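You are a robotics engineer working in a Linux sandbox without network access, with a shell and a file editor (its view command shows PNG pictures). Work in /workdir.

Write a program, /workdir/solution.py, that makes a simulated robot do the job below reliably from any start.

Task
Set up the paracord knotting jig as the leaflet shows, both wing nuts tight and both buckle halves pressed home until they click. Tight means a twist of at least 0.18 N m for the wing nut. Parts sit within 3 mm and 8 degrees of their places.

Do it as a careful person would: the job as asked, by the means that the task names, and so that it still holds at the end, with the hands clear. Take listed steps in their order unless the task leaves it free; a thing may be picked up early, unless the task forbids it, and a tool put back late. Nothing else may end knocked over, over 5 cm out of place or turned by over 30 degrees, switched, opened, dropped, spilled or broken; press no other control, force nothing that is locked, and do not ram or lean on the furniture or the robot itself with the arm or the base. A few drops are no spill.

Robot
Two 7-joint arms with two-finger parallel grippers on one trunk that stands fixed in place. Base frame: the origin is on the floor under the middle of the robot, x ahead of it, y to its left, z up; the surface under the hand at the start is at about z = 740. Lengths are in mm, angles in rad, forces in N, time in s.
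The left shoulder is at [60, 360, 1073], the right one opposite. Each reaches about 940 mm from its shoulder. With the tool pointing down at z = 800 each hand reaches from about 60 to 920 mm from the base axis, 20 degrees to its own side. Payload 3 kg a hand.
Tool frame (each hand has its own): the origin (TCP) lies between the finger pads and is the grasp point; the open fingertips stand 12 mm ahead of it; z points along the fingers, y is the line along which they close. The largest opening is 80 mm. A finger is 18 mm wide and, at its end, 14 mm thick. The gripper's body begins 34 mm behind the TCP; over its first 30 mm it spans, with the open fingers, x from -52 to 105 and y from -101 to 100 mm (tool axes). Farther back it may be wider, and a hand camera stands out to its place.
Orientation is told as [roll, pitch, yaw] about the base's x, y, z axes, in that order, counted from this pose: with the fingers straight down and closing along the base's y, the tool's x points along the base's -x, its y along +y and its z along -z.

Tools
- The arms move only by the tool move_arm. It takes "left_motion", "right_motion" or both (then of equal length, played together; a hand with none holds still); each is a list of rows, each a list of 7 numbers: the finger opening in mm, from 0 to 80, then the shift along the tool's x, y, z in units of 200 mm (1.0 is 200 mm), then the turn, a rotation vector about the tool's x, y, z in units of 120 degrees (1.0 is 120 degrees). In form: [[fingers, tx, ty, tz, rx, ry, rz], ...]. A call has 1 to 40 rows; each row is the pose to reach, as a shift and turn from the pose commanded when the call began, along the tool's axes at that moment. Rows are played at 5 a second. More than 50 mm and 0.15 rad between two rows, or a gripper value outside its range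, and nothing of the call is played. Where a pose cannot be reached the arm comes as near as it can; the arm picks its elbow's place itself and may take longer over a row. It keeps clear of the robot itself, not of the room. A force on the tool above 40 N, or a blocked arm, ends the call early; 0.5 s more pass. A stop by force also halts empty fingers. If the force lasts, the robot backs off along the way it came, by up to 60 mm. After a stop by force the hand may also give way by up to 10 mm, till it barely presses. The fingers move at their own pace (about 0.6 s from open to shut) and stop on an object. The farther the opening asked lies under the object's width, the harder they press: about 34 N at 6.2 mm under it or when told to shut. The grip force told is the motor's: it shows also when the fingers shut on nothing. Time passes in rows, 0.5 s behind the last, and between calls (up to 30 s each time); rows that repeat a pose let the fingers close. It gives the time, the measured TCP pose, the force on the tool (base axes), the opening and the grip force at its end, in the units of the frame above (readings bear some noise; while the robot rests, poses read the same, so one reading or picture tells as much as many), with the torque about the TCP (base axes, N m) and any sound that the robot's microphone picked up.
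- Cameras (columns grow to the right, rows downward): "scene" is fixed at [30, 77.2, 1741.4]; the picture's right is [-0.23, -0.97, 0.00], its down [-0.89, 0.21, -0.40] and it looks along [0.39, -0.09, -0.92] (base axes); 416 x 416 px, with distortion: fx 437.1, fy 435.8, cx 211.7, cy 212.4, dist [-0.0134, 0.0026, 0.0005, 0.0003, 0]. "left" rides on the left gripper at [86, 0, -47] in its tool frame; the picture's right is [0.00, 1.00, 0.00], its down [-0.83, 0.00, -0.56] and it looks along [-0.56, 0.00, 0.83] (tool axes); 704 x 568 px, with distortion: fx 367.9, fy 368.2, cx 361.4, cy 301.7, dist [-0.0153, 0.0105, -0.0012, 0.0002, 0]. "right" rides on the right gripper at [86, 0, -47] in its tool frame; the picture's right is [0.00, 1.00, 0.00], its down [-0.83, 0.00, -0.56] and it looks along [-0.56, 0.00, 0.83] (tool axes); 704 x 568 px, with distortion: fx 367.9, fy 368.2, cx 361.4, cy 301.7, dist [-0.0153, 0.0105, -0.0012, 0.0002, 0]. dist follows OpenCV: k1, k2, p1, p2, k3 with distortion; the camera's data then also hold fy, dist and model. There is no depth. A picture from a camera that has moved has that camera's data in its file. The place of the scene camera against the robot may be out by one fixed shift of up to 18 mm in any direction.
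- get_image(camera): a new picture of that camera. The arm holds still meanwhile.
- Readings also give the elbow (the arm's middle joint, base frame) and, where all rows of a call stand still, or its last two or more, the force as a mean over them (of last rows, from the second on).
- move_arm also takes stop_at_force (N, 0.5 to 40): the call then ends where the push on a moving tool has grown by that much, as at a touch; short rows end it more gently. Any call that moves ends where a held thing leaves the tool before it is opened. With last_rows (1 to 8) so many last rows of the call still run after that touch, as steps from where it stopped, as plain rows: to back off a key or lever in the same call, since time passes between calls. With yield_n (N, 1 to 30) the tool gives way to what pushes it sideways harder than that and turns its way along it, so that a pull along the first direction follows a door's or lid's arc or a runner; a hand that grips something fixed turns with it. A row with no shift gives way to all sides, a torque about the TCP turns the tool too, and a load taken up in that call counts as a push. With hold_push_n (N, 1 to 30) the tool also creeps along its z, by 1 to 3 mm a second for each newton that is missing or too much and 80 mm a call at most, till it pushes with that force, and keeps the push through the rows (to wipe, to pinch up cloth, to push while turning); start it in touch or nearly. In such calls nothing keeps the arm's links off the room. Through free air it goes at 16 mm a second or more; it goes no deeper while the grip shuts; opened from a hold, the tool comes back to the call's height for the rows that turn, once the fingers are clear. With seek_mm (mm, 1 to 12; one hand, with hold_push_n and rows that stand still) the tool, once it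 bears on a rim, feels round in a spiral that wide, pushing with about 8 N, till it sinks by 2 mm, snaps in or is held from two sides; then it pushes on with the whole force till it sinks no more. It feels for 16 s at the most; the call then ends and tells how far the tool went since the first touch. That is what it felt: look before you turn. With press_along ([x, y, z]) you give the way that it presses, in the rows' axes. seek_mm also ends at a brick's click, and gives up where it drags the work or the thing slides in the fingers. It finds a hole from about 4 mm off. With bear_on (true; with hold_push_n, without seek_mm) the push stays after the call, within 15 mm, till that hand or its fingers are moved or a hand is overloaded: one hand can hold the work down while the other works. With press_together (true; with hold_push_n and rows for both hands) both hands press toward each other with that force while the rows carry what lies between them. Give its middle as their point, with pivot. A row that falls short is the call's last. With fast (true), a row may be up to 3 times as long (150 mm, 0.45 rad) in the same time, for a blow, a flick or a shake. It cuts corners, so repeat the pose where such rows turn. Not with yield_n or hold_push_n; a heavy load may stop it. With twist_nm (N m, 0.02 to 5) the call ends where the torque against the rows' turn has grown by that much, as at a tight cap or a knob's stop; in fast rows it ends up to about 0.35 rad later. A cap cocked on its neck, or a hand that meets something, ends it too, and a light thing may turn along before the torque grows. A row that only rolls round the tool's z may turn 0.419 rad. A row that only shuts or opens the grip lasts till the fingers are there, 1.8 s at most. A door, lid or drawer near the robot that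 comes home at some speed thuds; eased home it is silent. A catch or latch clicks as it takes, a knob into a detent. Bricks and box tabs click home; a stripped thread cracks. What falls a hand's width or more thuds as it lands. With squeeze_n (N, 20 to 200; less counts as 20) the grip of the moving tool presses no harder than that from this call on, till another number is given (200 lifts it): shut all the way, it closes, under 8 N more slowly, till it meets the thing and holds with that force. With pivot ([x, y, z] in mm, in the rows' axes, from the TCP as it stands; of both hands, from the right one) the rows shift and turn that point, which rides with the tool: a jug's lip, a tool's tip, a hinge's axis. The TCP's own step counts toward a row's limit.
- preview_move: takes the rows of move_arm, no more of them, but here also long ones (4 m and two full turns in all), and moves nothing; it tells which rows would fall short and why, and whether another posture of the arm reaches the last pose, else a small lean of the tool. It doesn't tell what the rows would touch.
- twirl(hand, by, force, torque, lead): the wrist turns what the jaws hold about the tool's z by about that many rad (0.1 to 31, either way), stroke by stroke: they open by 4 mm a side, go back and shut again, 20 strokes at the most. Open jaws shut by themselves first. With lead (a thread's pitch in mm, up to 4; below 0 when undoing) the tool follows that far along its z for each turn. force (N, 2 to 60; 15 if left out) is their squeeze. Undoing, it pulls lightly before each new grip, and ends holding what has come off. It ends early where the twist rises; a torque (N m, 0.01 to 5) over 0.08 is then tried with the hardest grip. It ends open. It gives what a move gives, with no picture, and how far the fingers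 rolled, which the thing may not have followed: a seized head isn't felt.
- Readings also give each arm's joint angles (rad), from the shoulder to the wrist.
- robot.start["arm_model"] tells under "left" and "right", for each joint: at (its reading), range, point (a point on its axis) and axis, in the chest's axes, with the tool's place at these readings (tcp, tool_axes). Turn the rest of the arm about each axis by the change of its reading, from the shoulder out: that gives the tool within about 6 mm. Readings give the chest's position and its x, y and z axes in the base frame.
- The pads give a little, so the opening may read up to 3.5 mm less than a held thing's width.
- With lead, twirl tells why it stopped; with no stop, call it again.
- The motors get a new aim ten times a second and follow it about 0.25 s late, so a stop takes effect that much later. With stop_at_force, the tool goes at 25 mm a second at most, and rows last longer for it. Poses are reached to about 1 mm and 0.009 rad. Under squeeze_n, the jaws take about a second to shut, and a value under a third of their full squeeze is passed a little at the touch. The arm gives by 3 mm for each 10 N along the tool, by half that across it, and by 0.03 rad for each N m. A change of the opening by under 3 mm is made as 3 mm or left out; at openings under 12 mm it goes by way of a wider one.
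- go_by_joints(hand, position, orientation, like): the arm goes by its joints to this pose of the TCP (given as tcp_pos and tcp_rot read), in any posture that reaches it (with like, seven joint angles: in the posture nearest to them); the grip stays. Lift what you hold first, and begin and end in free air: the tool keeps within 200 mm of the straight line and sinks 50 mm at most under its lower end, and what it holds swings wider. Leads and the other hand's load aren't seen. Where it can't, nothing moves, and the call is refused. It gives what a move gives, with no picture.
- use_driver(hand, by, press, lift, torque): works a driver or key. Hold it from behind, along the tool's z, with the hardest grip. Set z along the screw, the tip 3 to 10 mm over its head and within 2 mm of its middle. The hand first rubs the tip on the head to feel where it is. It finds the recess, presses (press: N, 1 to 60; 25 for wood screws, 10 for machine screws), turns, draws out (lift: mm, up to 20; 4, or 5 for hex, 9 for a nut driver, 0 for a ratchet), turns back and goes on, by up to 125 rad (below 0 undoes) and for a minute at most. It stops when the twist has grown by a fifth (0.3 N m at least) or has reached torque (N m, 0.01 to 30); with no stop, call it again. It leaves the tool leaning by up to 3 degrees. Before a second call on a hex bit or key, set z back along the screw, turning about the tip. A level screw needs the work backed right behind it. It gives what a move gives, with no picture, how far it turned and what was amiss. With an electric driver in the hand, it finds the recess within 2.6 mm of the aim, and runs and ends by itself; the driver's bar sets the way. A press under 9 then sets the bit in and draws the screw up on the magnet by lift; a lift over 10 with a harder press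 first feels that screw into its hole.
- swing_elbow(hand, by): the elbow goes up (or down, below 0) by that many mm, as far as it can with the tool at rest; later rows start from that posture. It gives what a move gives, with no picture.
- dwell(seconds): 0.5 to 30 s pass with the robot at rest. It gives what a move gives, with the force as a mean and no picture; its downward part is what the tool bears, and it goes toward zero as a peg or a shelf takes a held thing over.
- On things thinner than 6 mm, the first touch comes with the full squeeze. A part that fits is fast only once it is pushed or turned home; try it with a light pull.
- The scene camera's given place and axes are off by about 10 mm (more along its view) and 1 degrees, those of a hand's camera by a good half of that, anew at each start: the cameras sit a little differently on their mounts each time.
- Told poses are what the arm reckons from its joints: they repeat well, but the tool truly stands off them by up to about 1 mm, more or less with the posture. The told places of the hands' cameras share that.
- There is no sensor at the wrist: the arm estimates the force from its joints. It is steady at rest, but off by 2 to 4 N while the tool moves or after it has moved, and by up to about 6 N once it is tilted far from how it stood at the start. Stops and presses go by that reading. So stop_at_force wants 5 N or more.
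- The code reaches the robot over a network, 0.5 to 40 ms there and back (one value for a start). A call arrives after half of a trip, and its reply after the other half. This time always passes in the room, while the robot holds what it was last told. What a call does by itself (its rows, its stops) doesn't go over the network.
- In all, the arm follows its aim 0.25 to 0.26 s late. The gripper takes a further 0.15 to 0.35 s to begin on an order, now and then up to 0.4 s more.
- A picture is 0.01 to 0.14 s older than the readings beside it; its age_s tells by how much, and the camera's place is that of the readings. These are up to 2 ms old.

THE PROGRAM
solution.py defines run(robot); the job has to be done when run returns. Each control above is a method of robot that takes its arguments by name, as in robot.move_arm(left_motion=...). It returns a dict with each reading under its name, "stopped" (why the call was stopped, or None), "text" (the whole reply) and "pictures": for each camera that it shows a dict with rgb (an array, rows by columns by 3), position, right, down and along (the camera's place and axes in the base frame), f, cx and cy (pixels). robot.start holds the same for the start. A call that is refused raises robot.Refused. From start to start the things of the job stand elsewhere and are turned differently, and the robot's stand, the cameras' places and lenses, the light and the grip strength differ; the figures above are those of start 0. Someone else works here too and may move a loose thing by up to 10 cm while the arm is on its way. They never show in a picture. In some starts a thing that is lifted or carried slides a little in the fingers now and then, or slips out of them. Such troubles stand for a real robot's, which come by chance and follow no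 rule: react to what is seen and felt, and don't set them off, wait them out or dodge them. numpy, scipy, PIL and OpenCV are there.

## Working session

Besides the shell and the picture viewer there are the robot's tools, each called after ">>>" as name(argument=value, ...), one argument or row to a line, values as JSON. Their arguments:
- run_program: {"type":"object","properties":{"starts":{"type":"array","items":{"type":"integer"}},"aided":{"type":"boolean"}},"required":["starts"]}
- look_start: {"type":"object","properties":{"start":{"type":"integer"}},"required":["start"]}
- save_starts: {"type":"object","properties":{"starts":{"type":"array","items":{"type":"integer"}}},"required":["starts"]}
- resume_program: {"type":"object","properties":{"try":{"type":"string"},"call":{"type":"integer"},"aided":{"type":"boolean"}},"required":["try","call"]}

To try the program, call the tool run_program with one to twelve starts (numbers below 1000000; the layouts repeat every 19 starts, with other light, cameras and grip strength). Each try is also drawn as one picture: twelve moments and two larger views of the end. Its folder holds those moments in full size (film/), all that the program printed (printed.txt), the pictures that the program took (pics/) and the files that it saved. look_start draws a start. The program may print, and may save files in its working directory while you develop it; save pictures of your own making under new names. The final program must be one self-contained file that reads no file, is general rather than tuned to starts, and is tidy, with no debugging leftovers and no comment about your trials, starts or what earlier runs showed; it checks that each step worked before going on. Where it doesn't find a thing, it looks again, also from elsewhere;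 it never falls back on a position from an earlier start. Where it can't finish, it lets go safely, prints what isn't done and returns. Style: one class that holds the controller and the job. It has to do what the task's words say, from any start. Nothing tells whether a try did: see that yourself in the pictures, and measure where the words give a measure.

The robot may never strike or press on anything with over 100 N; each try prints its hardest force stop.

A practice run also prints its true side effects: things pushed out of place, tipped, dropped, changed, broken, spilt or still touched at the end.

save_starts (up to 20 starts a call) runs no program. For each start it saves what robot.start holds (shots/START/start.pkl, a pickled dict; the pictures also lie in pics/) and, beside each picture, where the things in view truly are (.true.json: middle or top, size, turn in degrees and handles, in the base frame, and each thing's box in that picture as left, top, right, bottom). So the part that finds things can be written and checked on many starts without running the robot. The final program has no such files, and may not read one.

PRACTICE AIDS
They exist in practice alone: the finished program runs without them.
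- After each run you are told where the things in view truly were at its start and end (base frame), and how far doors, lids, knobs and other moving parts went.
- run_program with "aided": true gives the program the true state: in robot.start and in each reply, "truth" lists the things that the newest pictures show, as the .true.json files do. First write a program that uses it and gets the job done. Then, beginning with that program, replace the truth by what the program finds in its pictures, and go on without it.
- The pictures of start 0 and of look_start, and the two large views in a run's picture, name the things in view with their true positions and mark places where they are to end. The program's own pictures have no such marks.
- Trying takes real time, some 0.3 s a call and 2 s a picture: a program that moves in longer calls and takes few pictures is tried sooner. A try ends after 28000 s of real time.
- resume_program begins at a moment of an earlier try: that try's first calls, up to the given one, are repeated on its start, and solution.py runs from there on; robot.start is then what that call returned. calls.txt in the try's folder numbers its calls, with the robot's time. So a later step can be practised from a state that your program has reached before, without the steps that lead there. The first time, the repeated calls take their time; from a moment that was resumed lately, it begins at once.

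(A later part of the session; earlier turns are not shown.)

View /workdir/dev/v/sc0.png

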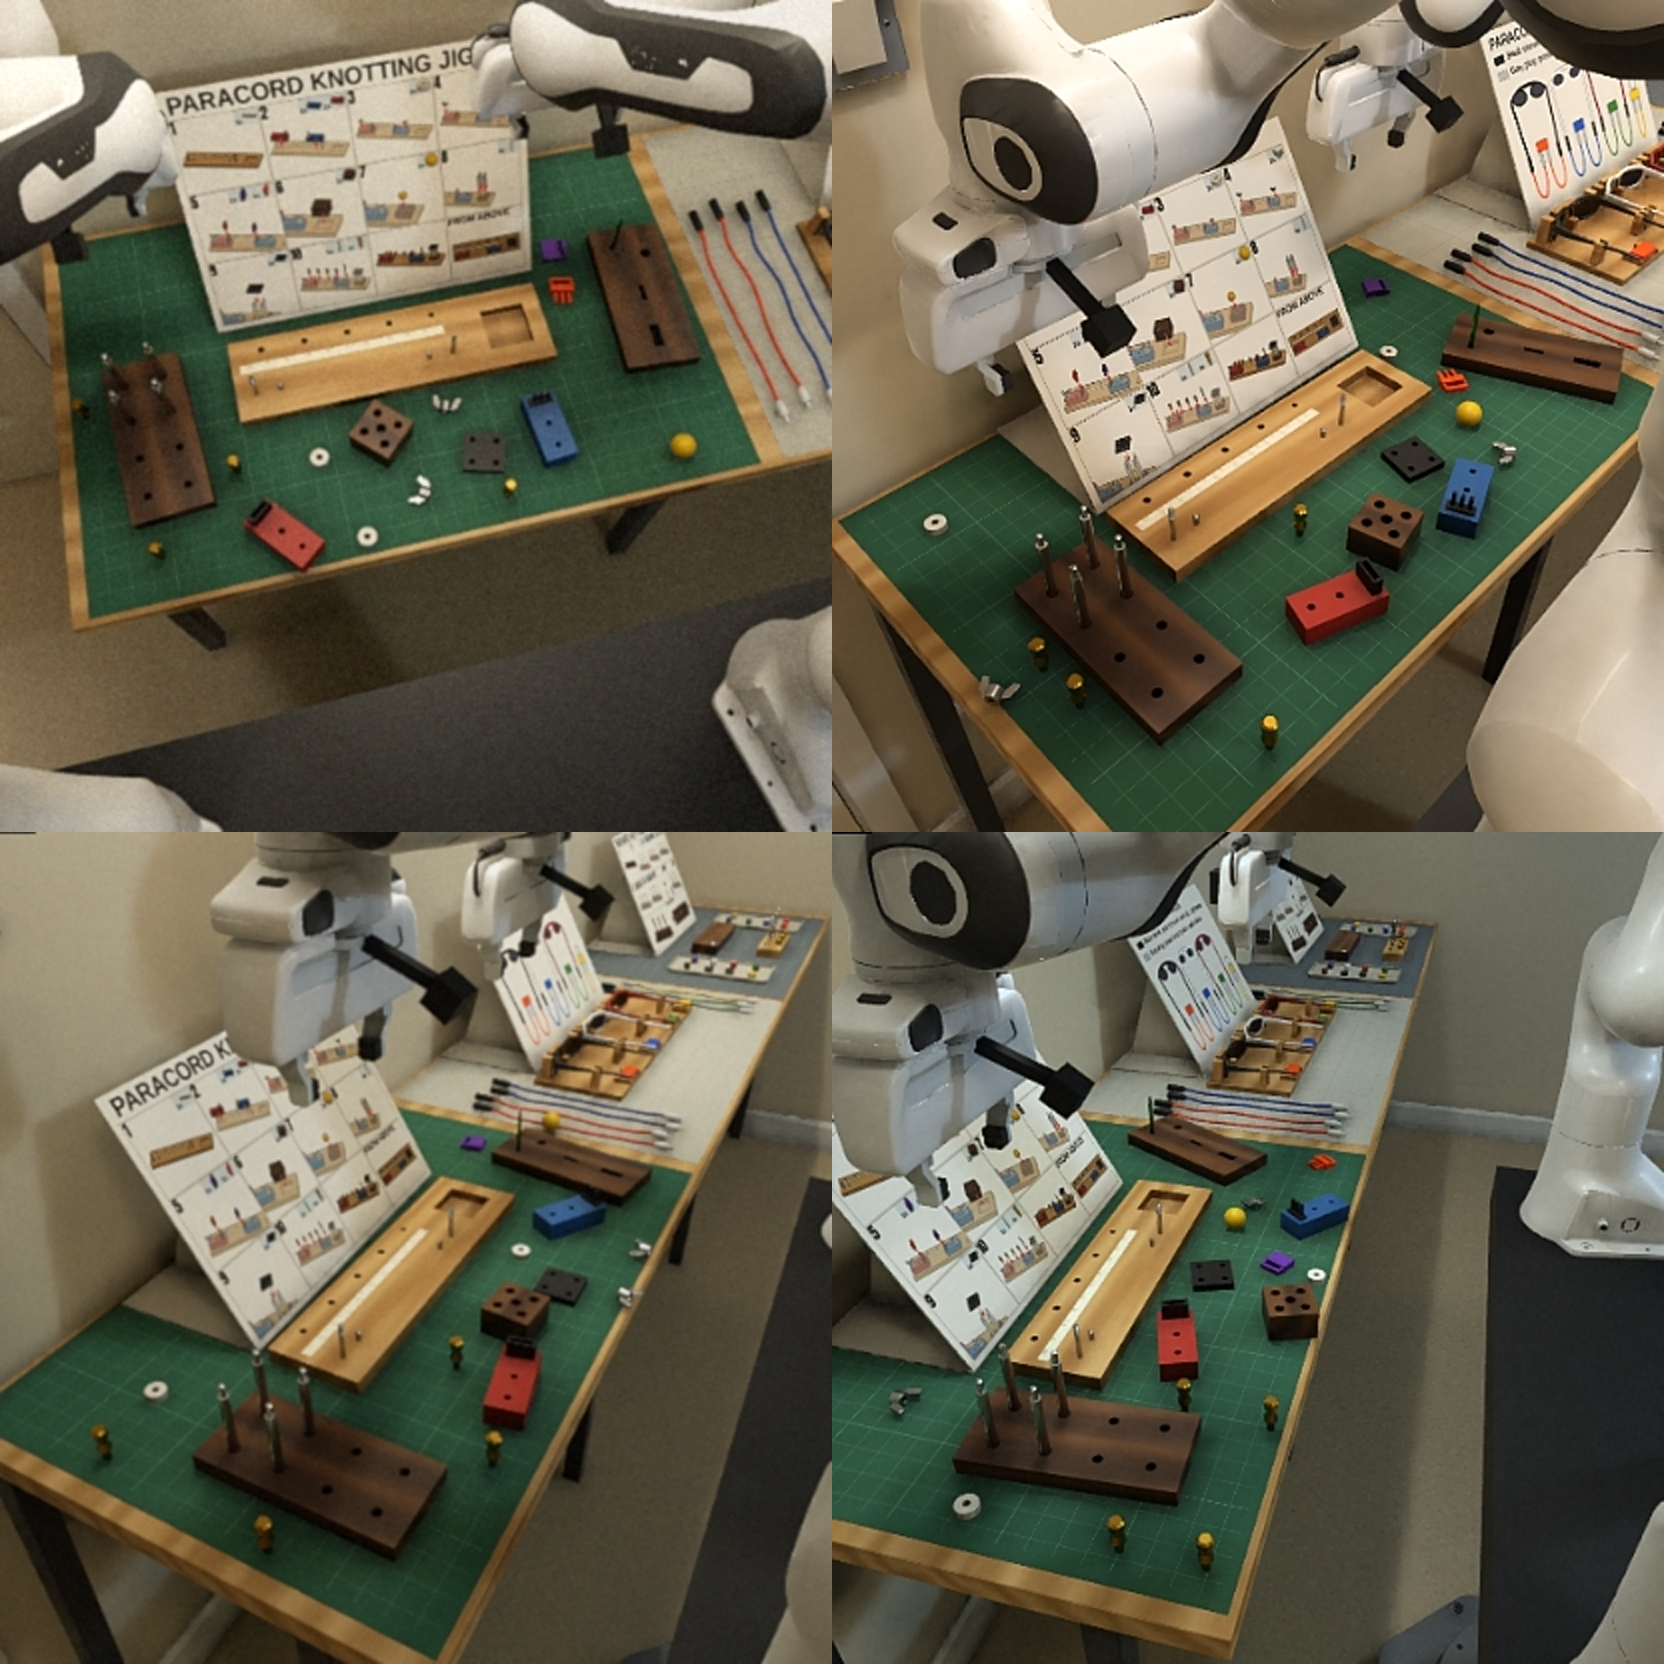

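View /workdir/dev/v/sc4.png

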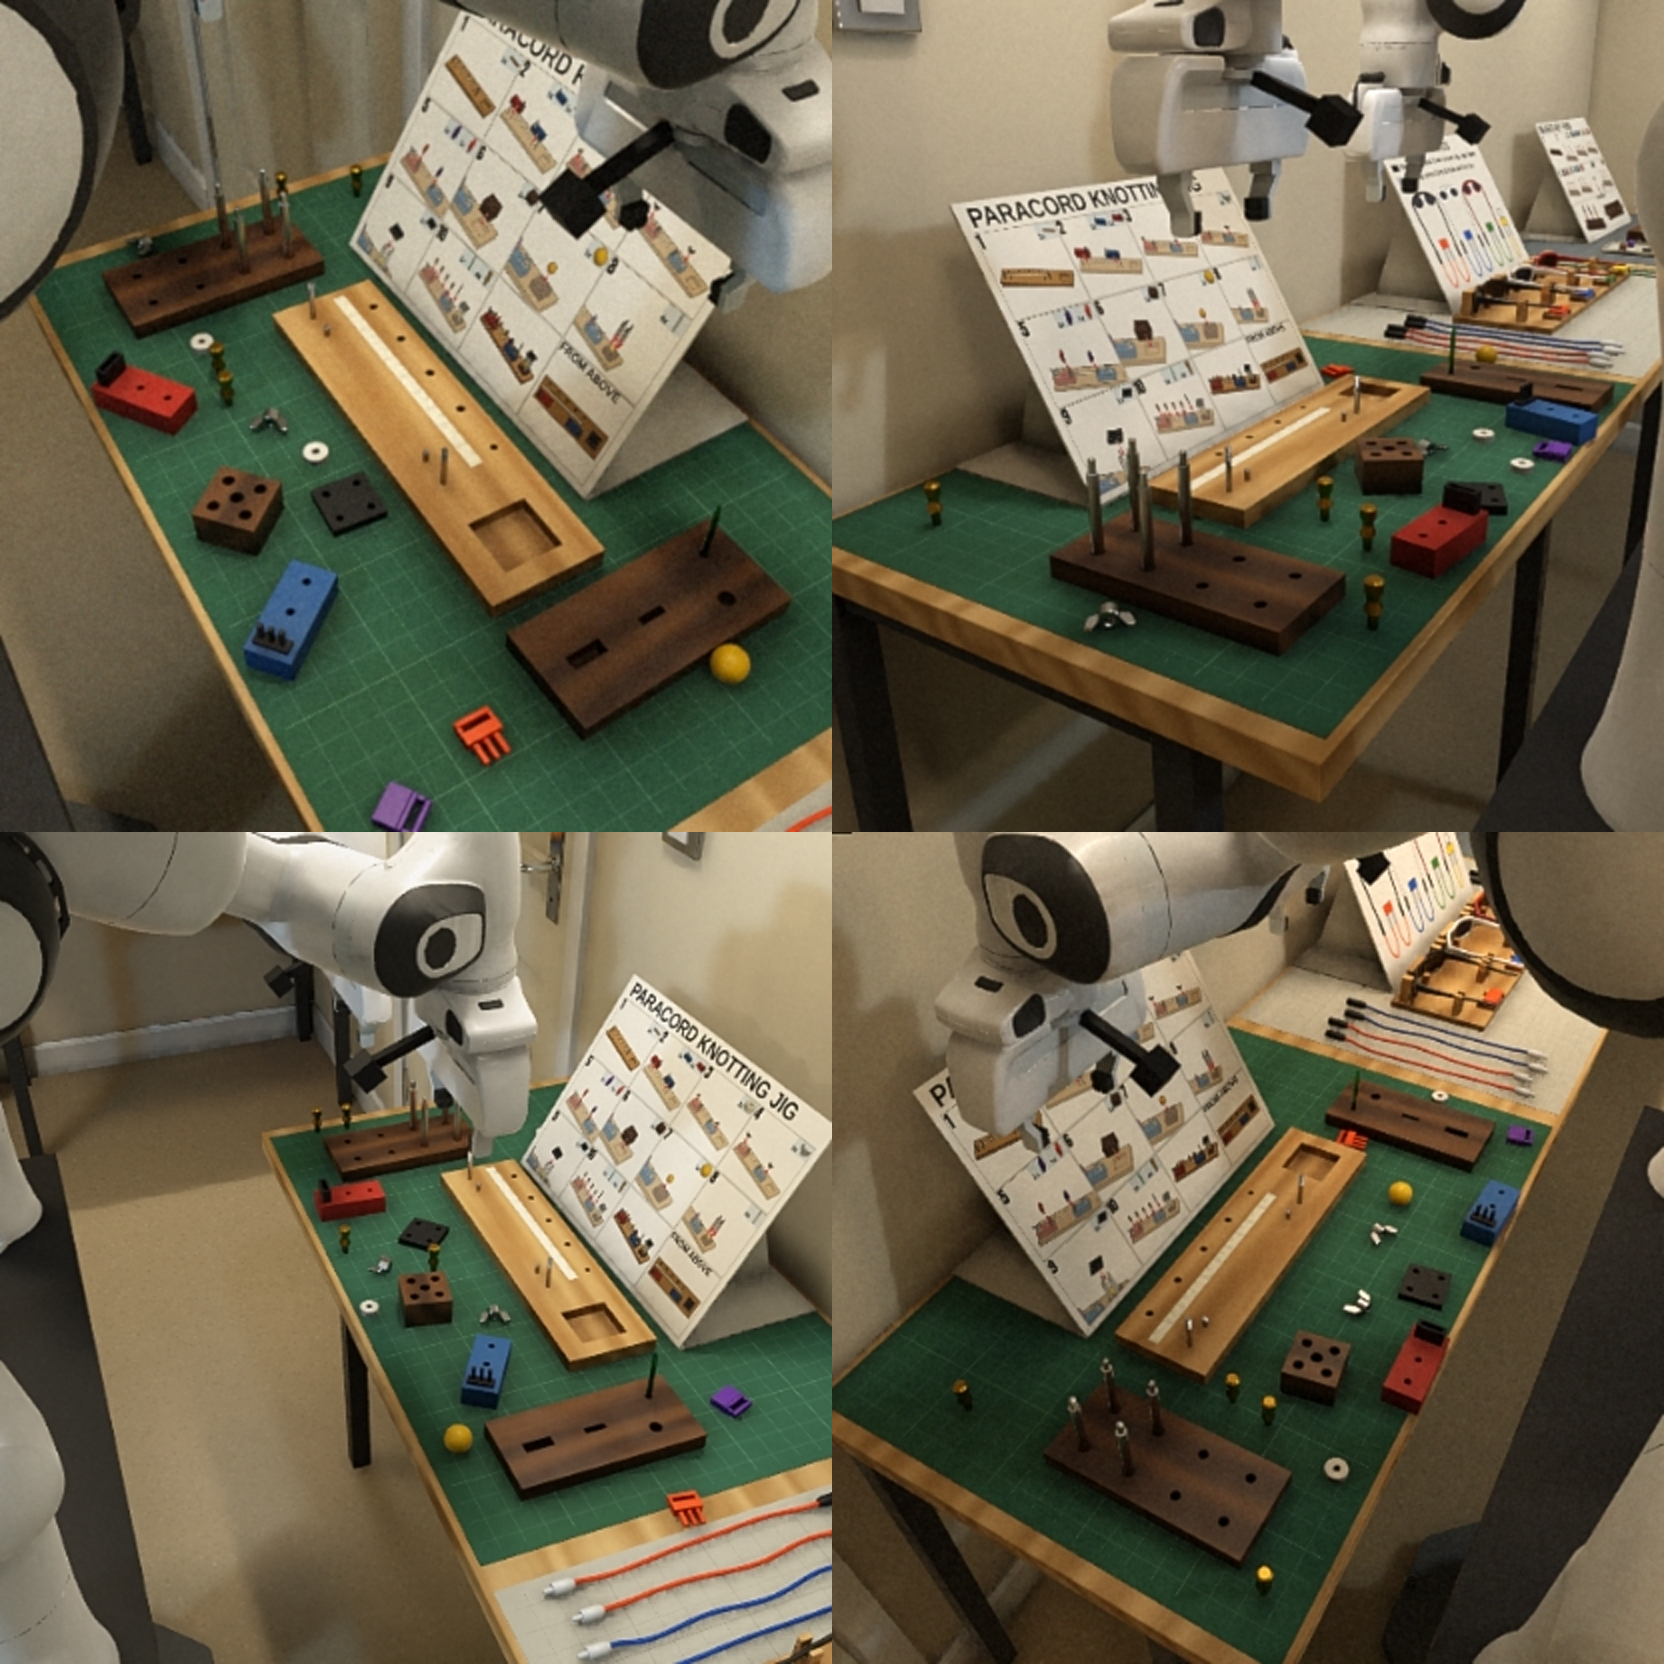

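```bash
cd /workdir; python3 -c "
import json,pickle,numpy as np
for i in range(19):
    seen={}
    for c in ['scene','left','right']:
        for t in json.load(open(f'shots/{i}/pics/000_{c}.true.json'))['things']:
            seen[(t['name'],tuple(t['centre']))]=t
    s=pickle.load(open(f'shots/{i}/start.pkl','rb'))
    print('==',i,s['left_tcp_pos'],s['right_tcp_pos'],s['chest position'],s['chest axes'][0],s['pictures']['scene']['position'],s['pictures']['scene']['f'],s['pictures']['left']['f'],s['pictures']['left']['rgb'].shape)
    print('; '.join(f\"{k[0]} {[int(v) for v in k[1]]} {int(t['yaw'])}\" for k,t in sorted(seen.items())))
names={}
for i in range(19):
    for c in ['scene','left','right']:
        for t in json.load(open(f'shots/{i}/pics/000_{c}.true.json'))['things']:
            names.setdefault(t['name'],set()).add((tuple(t['size']),tuple(t['foot_top_z']),t['tilt']))
print(names)
"
```

```text
== 0 [633.6, 261.2, 1025.6] [604.0, -215.7, 1071.3] [0.1, 0.0, 1072.9] [1.0, 0.0004, 0.0] [  30.    77.2 1741.4] 437.1 367.9 (568, 704, 3)
blue end block [413, -186, 764] 4; cord peg [345, -116, 760] 5; cord peg [365, 291, 760] 89; cord peg [449, 190, 760] -49; cord peg [565, 360, 760] -7; core ball [352, -338, 754] -83; jig board [560, -25, 772] -90; knotting rod [535, 303, 792] -85; knotting rod [539, 255, 792] -85; knotting rod [585, 307, 792] -85; knotting rod [589, 259, 792] -85; nylon collar [332, 57, 744] 97; nylon collar [442, 92, 744] 72; red end block [354, 149, 763] 40; rod block [450, 14, 758] -136; rod spacer [403, -102, 745] 164
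== 1 [559.6, 377.2, 994.5] [640.2, -136.4, 982.7] [0.1, 0.2, 1073.3] [1.0, 0.0, 0.0] [  14.6  681.8 1447.1] 448.9 367.9 (568, 704, 3)
blue end block [335, 53, 764] 113; cord peg [288, 395, 760] -73; cord peg [429, 482, 760] 172; cord peg [430, 205, 760] -177; cord peg [482, 483, 760] 24; core ball [410, -61, 754] 58; jig board [522, 135, 772] -91; knotting rod [482, 386, 792] -90; knotting rod [482, 434, 792] -90; knotting rod [532, 386, 792] -90; knotting rod [532, 434, 792] -90; nylon collar [557, -99, 744] 39; nylon collar [701, 462, 744] 14; red end block [338, 253, 763] -109; rod block [362, 154, 758] -167; rod spacer [414, 38, 745] -103
== 2 [504.6, 168.2, 1089.2] [528.9, -227.1, 1069.8] [0.1, -0.2, 1073.0] [1.0, 0.0, 0.0] [ 168.2  666.8 1352.3] 411.7 367.9 (568, 704, 3)
blue end block [426, -219, 764] -123; cord peg [351, 194, 760] -122; cord peg [437, 93, 760] -46; cord peg [478, 362, 760] 105; cord peg [670, 350, 760] -91; core ball [544, -465, 754] 12; jig board [560, -25, 772] -90; knotting rod [510, 251, 792] -90; knotting rod [510, 299, 792] -90; knotting rod [560, 251, 792] -90; knotting rod [560, 299, 792] -90; nylon collar [455, -126, 744] -155; nylon collar [687, 267, 744] 94; red end block [369, 104, 763] -79; rod block [409, 5, 758] -95; rod spacer [387, -82, 745] 91
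== 3 [608.8, 192.7, 1038.2] [516.0, -341.9, 1082.4] [0.1, 0.0, 1072.8] [1.0, 0.0, 0.0] [ 264.9  678.7 1342. ] 407.1 367.9 (568, 704, 3)
blue end block [404, -254, 764] 51; cord peg [376, 130, 760] -26; cord peg [392, 295, 760] 113; cord peg [464, 128, 760] -133; cord peg [467, 297, 760] 14; core ball [507, -218, 754] 131; jig board [610, -75, 772] -90; knotting rod [565, 228, 792] -86; knotting rod [569, 180, 792] -86; knotting rod [615, 232, 792] -86; knotting rod [619, 184, 792] -86; nylon collar [378, -127, 744] 177; nylon collar [611, 292, 744] 169; red end block [499, 47, 763] -69; rod block [392, -34, 758] -68; rod spacer [503, -96, 745] 112
== 4 [486.7, 236.1, 1081.3] [634.5, -212.3, 1051.9] [-0.0, -0.1, 1072.8] [1.0, 0.0004, 0.0] [ 217.3 -608.8 1493.2] 547.3 367.9 (568, 704, 3)
blue end block [367, -153, 764] -141; cord peg [423, 100, 760] -120; cord peg [432, 139, 760] -82; cord peg [607, 366, 760] -134; cord peg [687, 336, 760] -160; core ball [635, -356, 754] -77; jig board [560, -25, 772] -90; knotting rod [510, 251, 792] -90; knotting rod [510, 299, 792] -90; knotting rod [560, 251, 792] -90; knotting rod [560, 299, 792] -90; nylon collar [432, 185, 744] -138; nylon collar [463, -1, 744] -158; red end block [355, 134, 763] 124; rod block [374, -37, 758] 41; rod spacer [462, -67, 745] 176
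== 5 [455.2, 245.7, 1013.9] [527.7, -208.4, 986.9] [0.0, -0.0, 1073.1] [1.0, 0.0004, 0.0] [  38.3  832.6 1132.4] 476.9 367.9 (568, 704, 3)
blue end block [304, -151, 764] -13; cord peg [293, 308, 760] 112; cord peg [350, 202, 760] -28; cord peg [406, 172, 760] 137; cord peg [693, 357, 760] -148; core ball [453, -359, 754] 58; jig board [510, 25, 772] -90; knotting rod [460, 301, 792] -90; knotting rod [460, 349, 792] -90; knotting rod [510, 301, 792] -90; knotting rod [510, 349, 792] -90; nylon collar [296, -28, 744] 40; nylon collar [358, -90, 744] 37; red end block [298, 174, 763] -97; rod block [395, 68, 758] 35; rod spacer [307, 67, 745] 25
== 6 [554.8, 274.5, 985.3] [536.5, -126.7, 1071.1] [-0.2, -0.2, 1073.0] [1.0, 0.0, 0.0] [ 195.  -956.4 1630.2] 556.3 367.9 (568, 704, 3)
blue end block [565, -151, 764] -124; cord peg [487, 126, 760] -140; cord peg [535, 421, 760] -18; cord peg [579, 50, 760] -61; cord peg [579, 415, 760] -171; core ball [498, -235, 754] -138; jig board [710, 25, 772] -90; knotting rod [660, 301, 792] -90; knotting rod [660, 349, 792] -90; knotting rod [710, 301, 792] -90; knotting rod [710, 349, 792] -90; nylon collar [479, 4, 744] 88; nylon collar [844, 294, 744] 140; red end block [521, 215, 763] 176; rod block [542, -16, 758] -101; rod spacer [591, 119, 745] -45
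== 7 [598.5, 193.8, 1017.2] [619.9, -274.2, 1006.9] [0.0, 0.1, 1072.9] [1.0, 0.0004, 0.0] [ 178.6  640.7 1467.1] 418.3 367.9 (568, 704, 3)
blue end block [282, -154, 764] 87; cord peg [303, 379, 760] 41; cord peg [379, 232, 760] 153; cord peg [422, 226, 760] 36; cord peg [645, 362, 760] 53; core ball [390, -130, 754] 86; jig board [510, 25, 772] -90; knotting rod [460, 301, 792] -90; knotting rod [460, 349, 792] -90; knotting rod [510, 301, 792] -90; knotting rod [510, 349, 792] -90; nylon collar [298, 248, 744] 65; nylon collar [422, -358, 744] 22; red end block [276, 108, 763] -89; rod block [363, 161, 758] 10; rod spacer [310, -10, 745] 7
== 8 [489.9, 372.5, 1025.5] [524.0, -32.4, 1087.3] [-0.0, -0.0, 1073.1] [1.0, 0.0, 0.0] [  73.9 -583.1 1419. ] 469.9 367.9 (568, 704, 3)
blue end block [305, -46, 764] 110; cord peg [354, 348, 760] -6; cord peg [410, 275, 760] -147; cord peg [421, 334, 760] 145; cord peg [484, 504, 760] -39; core ball [487, -108, 754] -173; jig board [510, 125, 772] -90; knotting rod [460, 401, 792] -90; knotting rod [460, 449, 792] -90; knotting rod [510, 401, 792] -90; knotting rod [510, 449, 792] -90; nylon collar [310, -264, 744] 126; nylon collar [362, 260, 744] 153; red end block [319, 73, 763] -101; rod block [378, 178, 758] -79; rod spacer [402, 76, 745] 127
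== 9 [589.6, 234.5, 1023.0] [528.3, -169.7, 1026.0] [0.1, 0.1, 1073.0] [1.0, 0.0004, 0.0] [ 1.6390e+02 -1.2000e+00  1.7569e+03] 420.3 367.9 (568, 704, 3)
blue end block [305, -121, 764] -108; cord peg [288, 191, 760] -101; cord peg [311, 329, 760] 54; cord peg [575, 418, 760] 86; cord peg [603, 324, 747] -82; core ball [272, -292, 754] -116; jig board [510, 25, 772] -90; knotting rod [492, 347, 792] -86; knotting rod [495, 299, 792] -86; knotting rod [542, 351, 792] -86; knotting rod [545, 303, 792] -86; nylon collar [314, 257, 744] -122; nylon collar [607, -265, 744] -83; red end block [400, 194, 763] 81; rod block [356, 86, 758] -79; rod spacer [313, 6, 745] 21
== 10 [458.3, 231.4, 1028.1] [503.7, -178.6, 1040.8] [-0.1, 0.2, 1072.7] [1.0, 0.0, 0.0] [  66.4 -783.  1094.4] 484.4 367.9 (568, 704, 3)
blue end block [420, -118, 764] -91; cord peg [438, 148, 760] 25; cord peg [503, 138, 760] 49; cord peg [504, 277, 760] 75; cord peg [631, 270, 760] -67; core ball [599, -388, 754] -65; jig board [610, 25, 772] -90; knotting rod [563, 339, 792] -96; knotting rod [567, 387, 792] -96; knotting rod [612, 334, 792] -96; knotting rod [617, 382, 792] -96; nylon collar [412, 4, 744] -63; nylon collar [445, -201, 744] 127; red end block [446, 239, 763] -95; rod block [462, 70, 758] 2; rod spacer [496, -3, 745] -83
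== 11 [564.7, 224.1, 1013.0] [493.1, -267.0, 1007.1] [0.1, -0.0, 1073.0] [1.0, 0.0004, 0.0] [ 237.2  769.2 1196.7] 446.5 367.9 (568, 704, 3)
blue end block [379, -162, 764] 70; cord peg [318, 198, 760] -130; cord peg [352, 216, 760] 0; cord peg [639, 347, 760] -15; cord peg [714, 351, 760] -173; core ball [509, -262, 754] 5; jig board [560, -25, 772] -90; knotting rod [514, 266, 792] -94; knotting rod [518, 314, 792] -94; knotting rod [564, 262, 792] -94; knotting rod [567, 310, 792] -94; nylon collar [457, 52, 744] -113; nylon collar [669, -297, 744] 51; red end block [385, 133, 763] -102; rod block [430, -47, 758] 169; rod spacer [345, 18, 745] -86
== 12 [598.1, 154.6, 987.6] [577.6, -385.8, 1035.3] [0.1, 0.0, 1073.1] [1.0, 0.0004, 0.0] [ -74.2 -961.6 1662.9] 556.3 367.9 (568, 704, 3)
blue end block [424, -171, 764] -103; cord peg [389, 39, 760] -99; cord peg [405, 184, 760] 60; cord peg [460, 336, 760] 158; cord peg [522, 278, 765] -127; core ball [498, -288, 754] -177; jig board [610, -75, 772] -90; knotting rod [569, 228, 792] -93; knotting rod [572, 276, 792] -93; knotting rod [619, 225, 792] -93; knotting rod [622, 273, 792] -93; nylon collar [398, -281, 744] 111; nylon collar [693, 199, 744] -153; red end block [465, 112, 763] 103; rod block [490, -16, 758] 170; rod spacer [401, -56, 745] 121
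== 13 [583.8, 306.3, 1056.4] [567.3, -231.6, 1029.4] [0.2, 0.1, 1073.0] [1.0, 0.0004, 0.0] [ 172.    46.6 1725.9] 418.5 367.9 (568, 704, 3)
blue end block [310, -176, 764] -104; cord peg [269, 257, 760] 83; cord peg [315, 184, 760] -1; cord peg [407, 89, 760] -38; cord peg [672, 222, 760] -77; core ball [269, -326, 754] 108; jig board [510, -25, 772] -90; knotting rod [460, 251, 792] -90; knotting rod [460, 299, 792] -90; knotting rod [510, 251, 792] -90; knotting rod [510, 299, 792] -90; nylon collar [399, 39, 744] 154; nylon collar [636, 296, 744] 112; red end block [333, 110, 763] -111; rod block [313, 4, 758] -104; rod spacer [386, -191, 745] -3
== 14 [492.6, 275.0, 1065.0] [525.4, -203.0, 1032.6] [0.0, 0.0, 1073.0] [1.0, 0.0004, 0.0] [  28.8  626.3 1321.8] 395.7 367.9 (568, 704, 3)
blue end block [346, -100, 764] -91; cord peg [412, 406, 760] -150; cord peg [553, 232, 760] -176; cord peg [693, 290, 760] -5; cord peg [741, 274, 760] 128; core ball [451, -86, 754] 159; jig board [547, -5, 772] 88; knotting rod [510, 301, 792] -90; knotting rod [510, 349, 792] -90; knotting rod [560, 301, 792] -90; knotting rod [560, 349, 792] -90; nylon collar [433, 199, 744] 7; nylon collar [632, -241, 744] -73; red end block [373, 202, 763] -96; rod block [421, 75, 758] -102; rod spacer [380, -11, 745] -78
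== 15 [555.4, 367.5, 1073.2] [615.1, -126.7, 998.6] [0.0, -0.1, 1073.0] [1.0, 0.0004, 0.0] [  48.2  696.7 1473.9] 425.4 367.9 (568, 704, 3)
blue end block [338, -9, 764] -84; cord peg [296, 485, 760] 131; cord peg [335, 425, 760] 106; cord peg [374, 329, 760] 161; cord peg [724, 413, 760] 81; core ball [442, -218, 774] 17; jig board [496, 89, 772] 94; knotting rod [489, 449, 792] -90; knotting rod [490, 401, 792] -90; knotting rod [539, 449, 792] -90; knotting rod [540, 401, 792] -90; nylon collar [339, 90, 744] -146; nylon collar [574, 509, 744] -80; red end block [313, 169, 763] 64; rod block [376, 266, 758] -101; rod spacer [304, 347, 745] 157
== 16 [575.9, 216.1, 1063.7] [606.2, -237.2, 1004.5] [0.1, 0.1, 1073.0] [1.0, 0.0004, 0.0] [ -64.5 1038.5 1417.7] 556.3 367.9 (568, 704, 3)
blue end block [519, -91, 764] 104; cord peg [510, 383, 760] -59; cord peg [522, 30, 760] -81; cord peg [665, 385, 760] 55; cord peg [824, 280, 760] -93; core ball [615, -249, 774] 96; jig board [710, 25, 772] -90; knotting rod [653, 276, 792] -91; knotting rod [654, 324, 792] -91; knotting rod [703, 275, 792] -91; knotting rod [704, 323, 792] -91; nylon collar [485, -223, 744] -72; nylon collar [595, -63, 744] -174; red end block [511, 131, 763] 119; rod block [597, 186, 758] -83; rod spacer [578, 22, 745] -103
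== 17 [473.4, 219.2, 1042.6] [572.1, -187.2, 1027.3] [-0.1, 0.2, 1072.9] [1.0, 0.0004, 0.0] [ 154.2 -643.  1406.9] 429.3 367.9 (568, 704, 3)
blue end block [311, -212, 764] 74; cord peg [286, 364, 760] -138; cord peg [333, 404, 760] -11; cord peg [484, 399, 760] 14; cord peg [608, 344, 760] 58; core ball [393, -9, 754] -179; jig board [510, 25, 772] -90; knotting rod [481, 283, 792] -97; knotting rod [486, 331, 792] -97; knotting rod [530, 277, 792] -97; knotting rod [536, 324, 792] -97; nylon collar [306, 291, 744] 49; nylon collar [425, 88, 744] -20; red end block [383, 174, 763] 15; rod block [364, 58, 758] -92; rod spacer [322, -58, 745] -4
== 18 [609.4, 303.0, 1067.0] [611.1, -192.5, 983.2] [-0.2, 0.0, 1072.8] [1.0, 0.0004, 0.0] [  56.5  772.1 1325.3] 481.8 367.9 (568, 704, 3)
blue end block [314, -108, 764] -76; cord peg [285, 143, 760] 1; cord peg [301, 392, 760] 27; cord peg [368, 407, 760] -157; cord peg [571, 289, 747] 88; core ball [360, -203, 754] -20; jig board [510, 25, 772] -90; knotting rod [460, 301, 792] -90; knotting rod [460, 349, 792] -90; knotting rod [510, 301, 792] -90; knotting rod [510, 349, 792] -90; nylon collar [293, -234, 744] 124; nylon collar [353, 137, 744] -21; red end block [377, 197, 763] 15; rod block [394, 65, 758] -174; rod spacer [304, 60, 745] -165
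{'jig board': {((400.0, 110.0, 64.0), (740.0, 804.0), 0)}, 'red end block': {((88.0, 40.0, 46.0), (740.0, 786.0), 0)}, 'nylon collar': {((22.0, 22.0, 9.0), (740.0, 749.0), 0)}, 'blue end block': {((88.0, 40.0, 48.0), (740.0, 788.0), 0)}, 'rod block': {((56.0, 56.0, 36.0), (740.0, 776.0), 0)}, 'knotting rod': {((10.0, 10.0, 95.0), (745.0, 840.0), 0)}, 'cord peg': {((14.0, 14.0, 40.0), (745.0, 785.0), 0), ((14.0, 14.0, 40.0), (737.0, 757.0), 89), ((14.0, 14.0, 40.0), (740.0, 780.0), 0)}, 'core ball': {((29.0, 29.0, 29.0), (760.0, 789.0), 0), ((29.0, 29.0, 29.0), (740.0, 769.0), 0), ((29.0, 29.0, 29.0), (733.0, 776.0), 71), ((29.0, 29.0, 29.0), (731.0, 778.0), 119), ((29.0, 29.0, 29.0), (732.0, 777.0), 53)}, 'rod spacer': {((50.0, 50.0, 10.0), (740.0, 750.0), 0)}}
```

>>> look_start(
  start=4,
)

```text
time_s: 0.0
left_tcp_pos: [486.7, 236.1, 1081.3]
left_tcp_rot: [-0.002, 0.0, 0.0]
left_contact_force: [0.0, 0.0, 0.0]
left_wrist_torque: [0.0, 0.0, 0.0]
left_gripper_width: 80.0
left_gripper_force: 0.0
left_joint angles: [0.141, -0.321, 0.131, 2.386, 0.049, 1.073, 0.243]
left_elbow: [37.1, 351.9, 1398.7]
right_tcp_pos: [634.5, -212.3, 1051.9]
right_tcp_rot: [0.0, 0.0, 0.0]
right_contact_force: [0.0, 0.0, 0.0]
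right_wrist_torque: [0.0, 0.0, 0.0]
right_gripper_width: 80.0
right_gripper_force: 0.1
right_joint angles: [0.168, 0.152, 0.087, 1.927, -0.016, 1.063, 0.264]
right_elbow: [186.1, -331.2, 1373.1]
chest position: [-0.0, -0.1, 1072.8]
chest axes: [[1.0, 0.0004, 0.0], [-0.0004, 1.0, 0.0], [0.0, 0.0, 1.0]]
pictures: runs/002_start4/pics/000_scene.png, runs/002_start4/pics/000_right.png, runs/002_start4/pics/000_left.png
```

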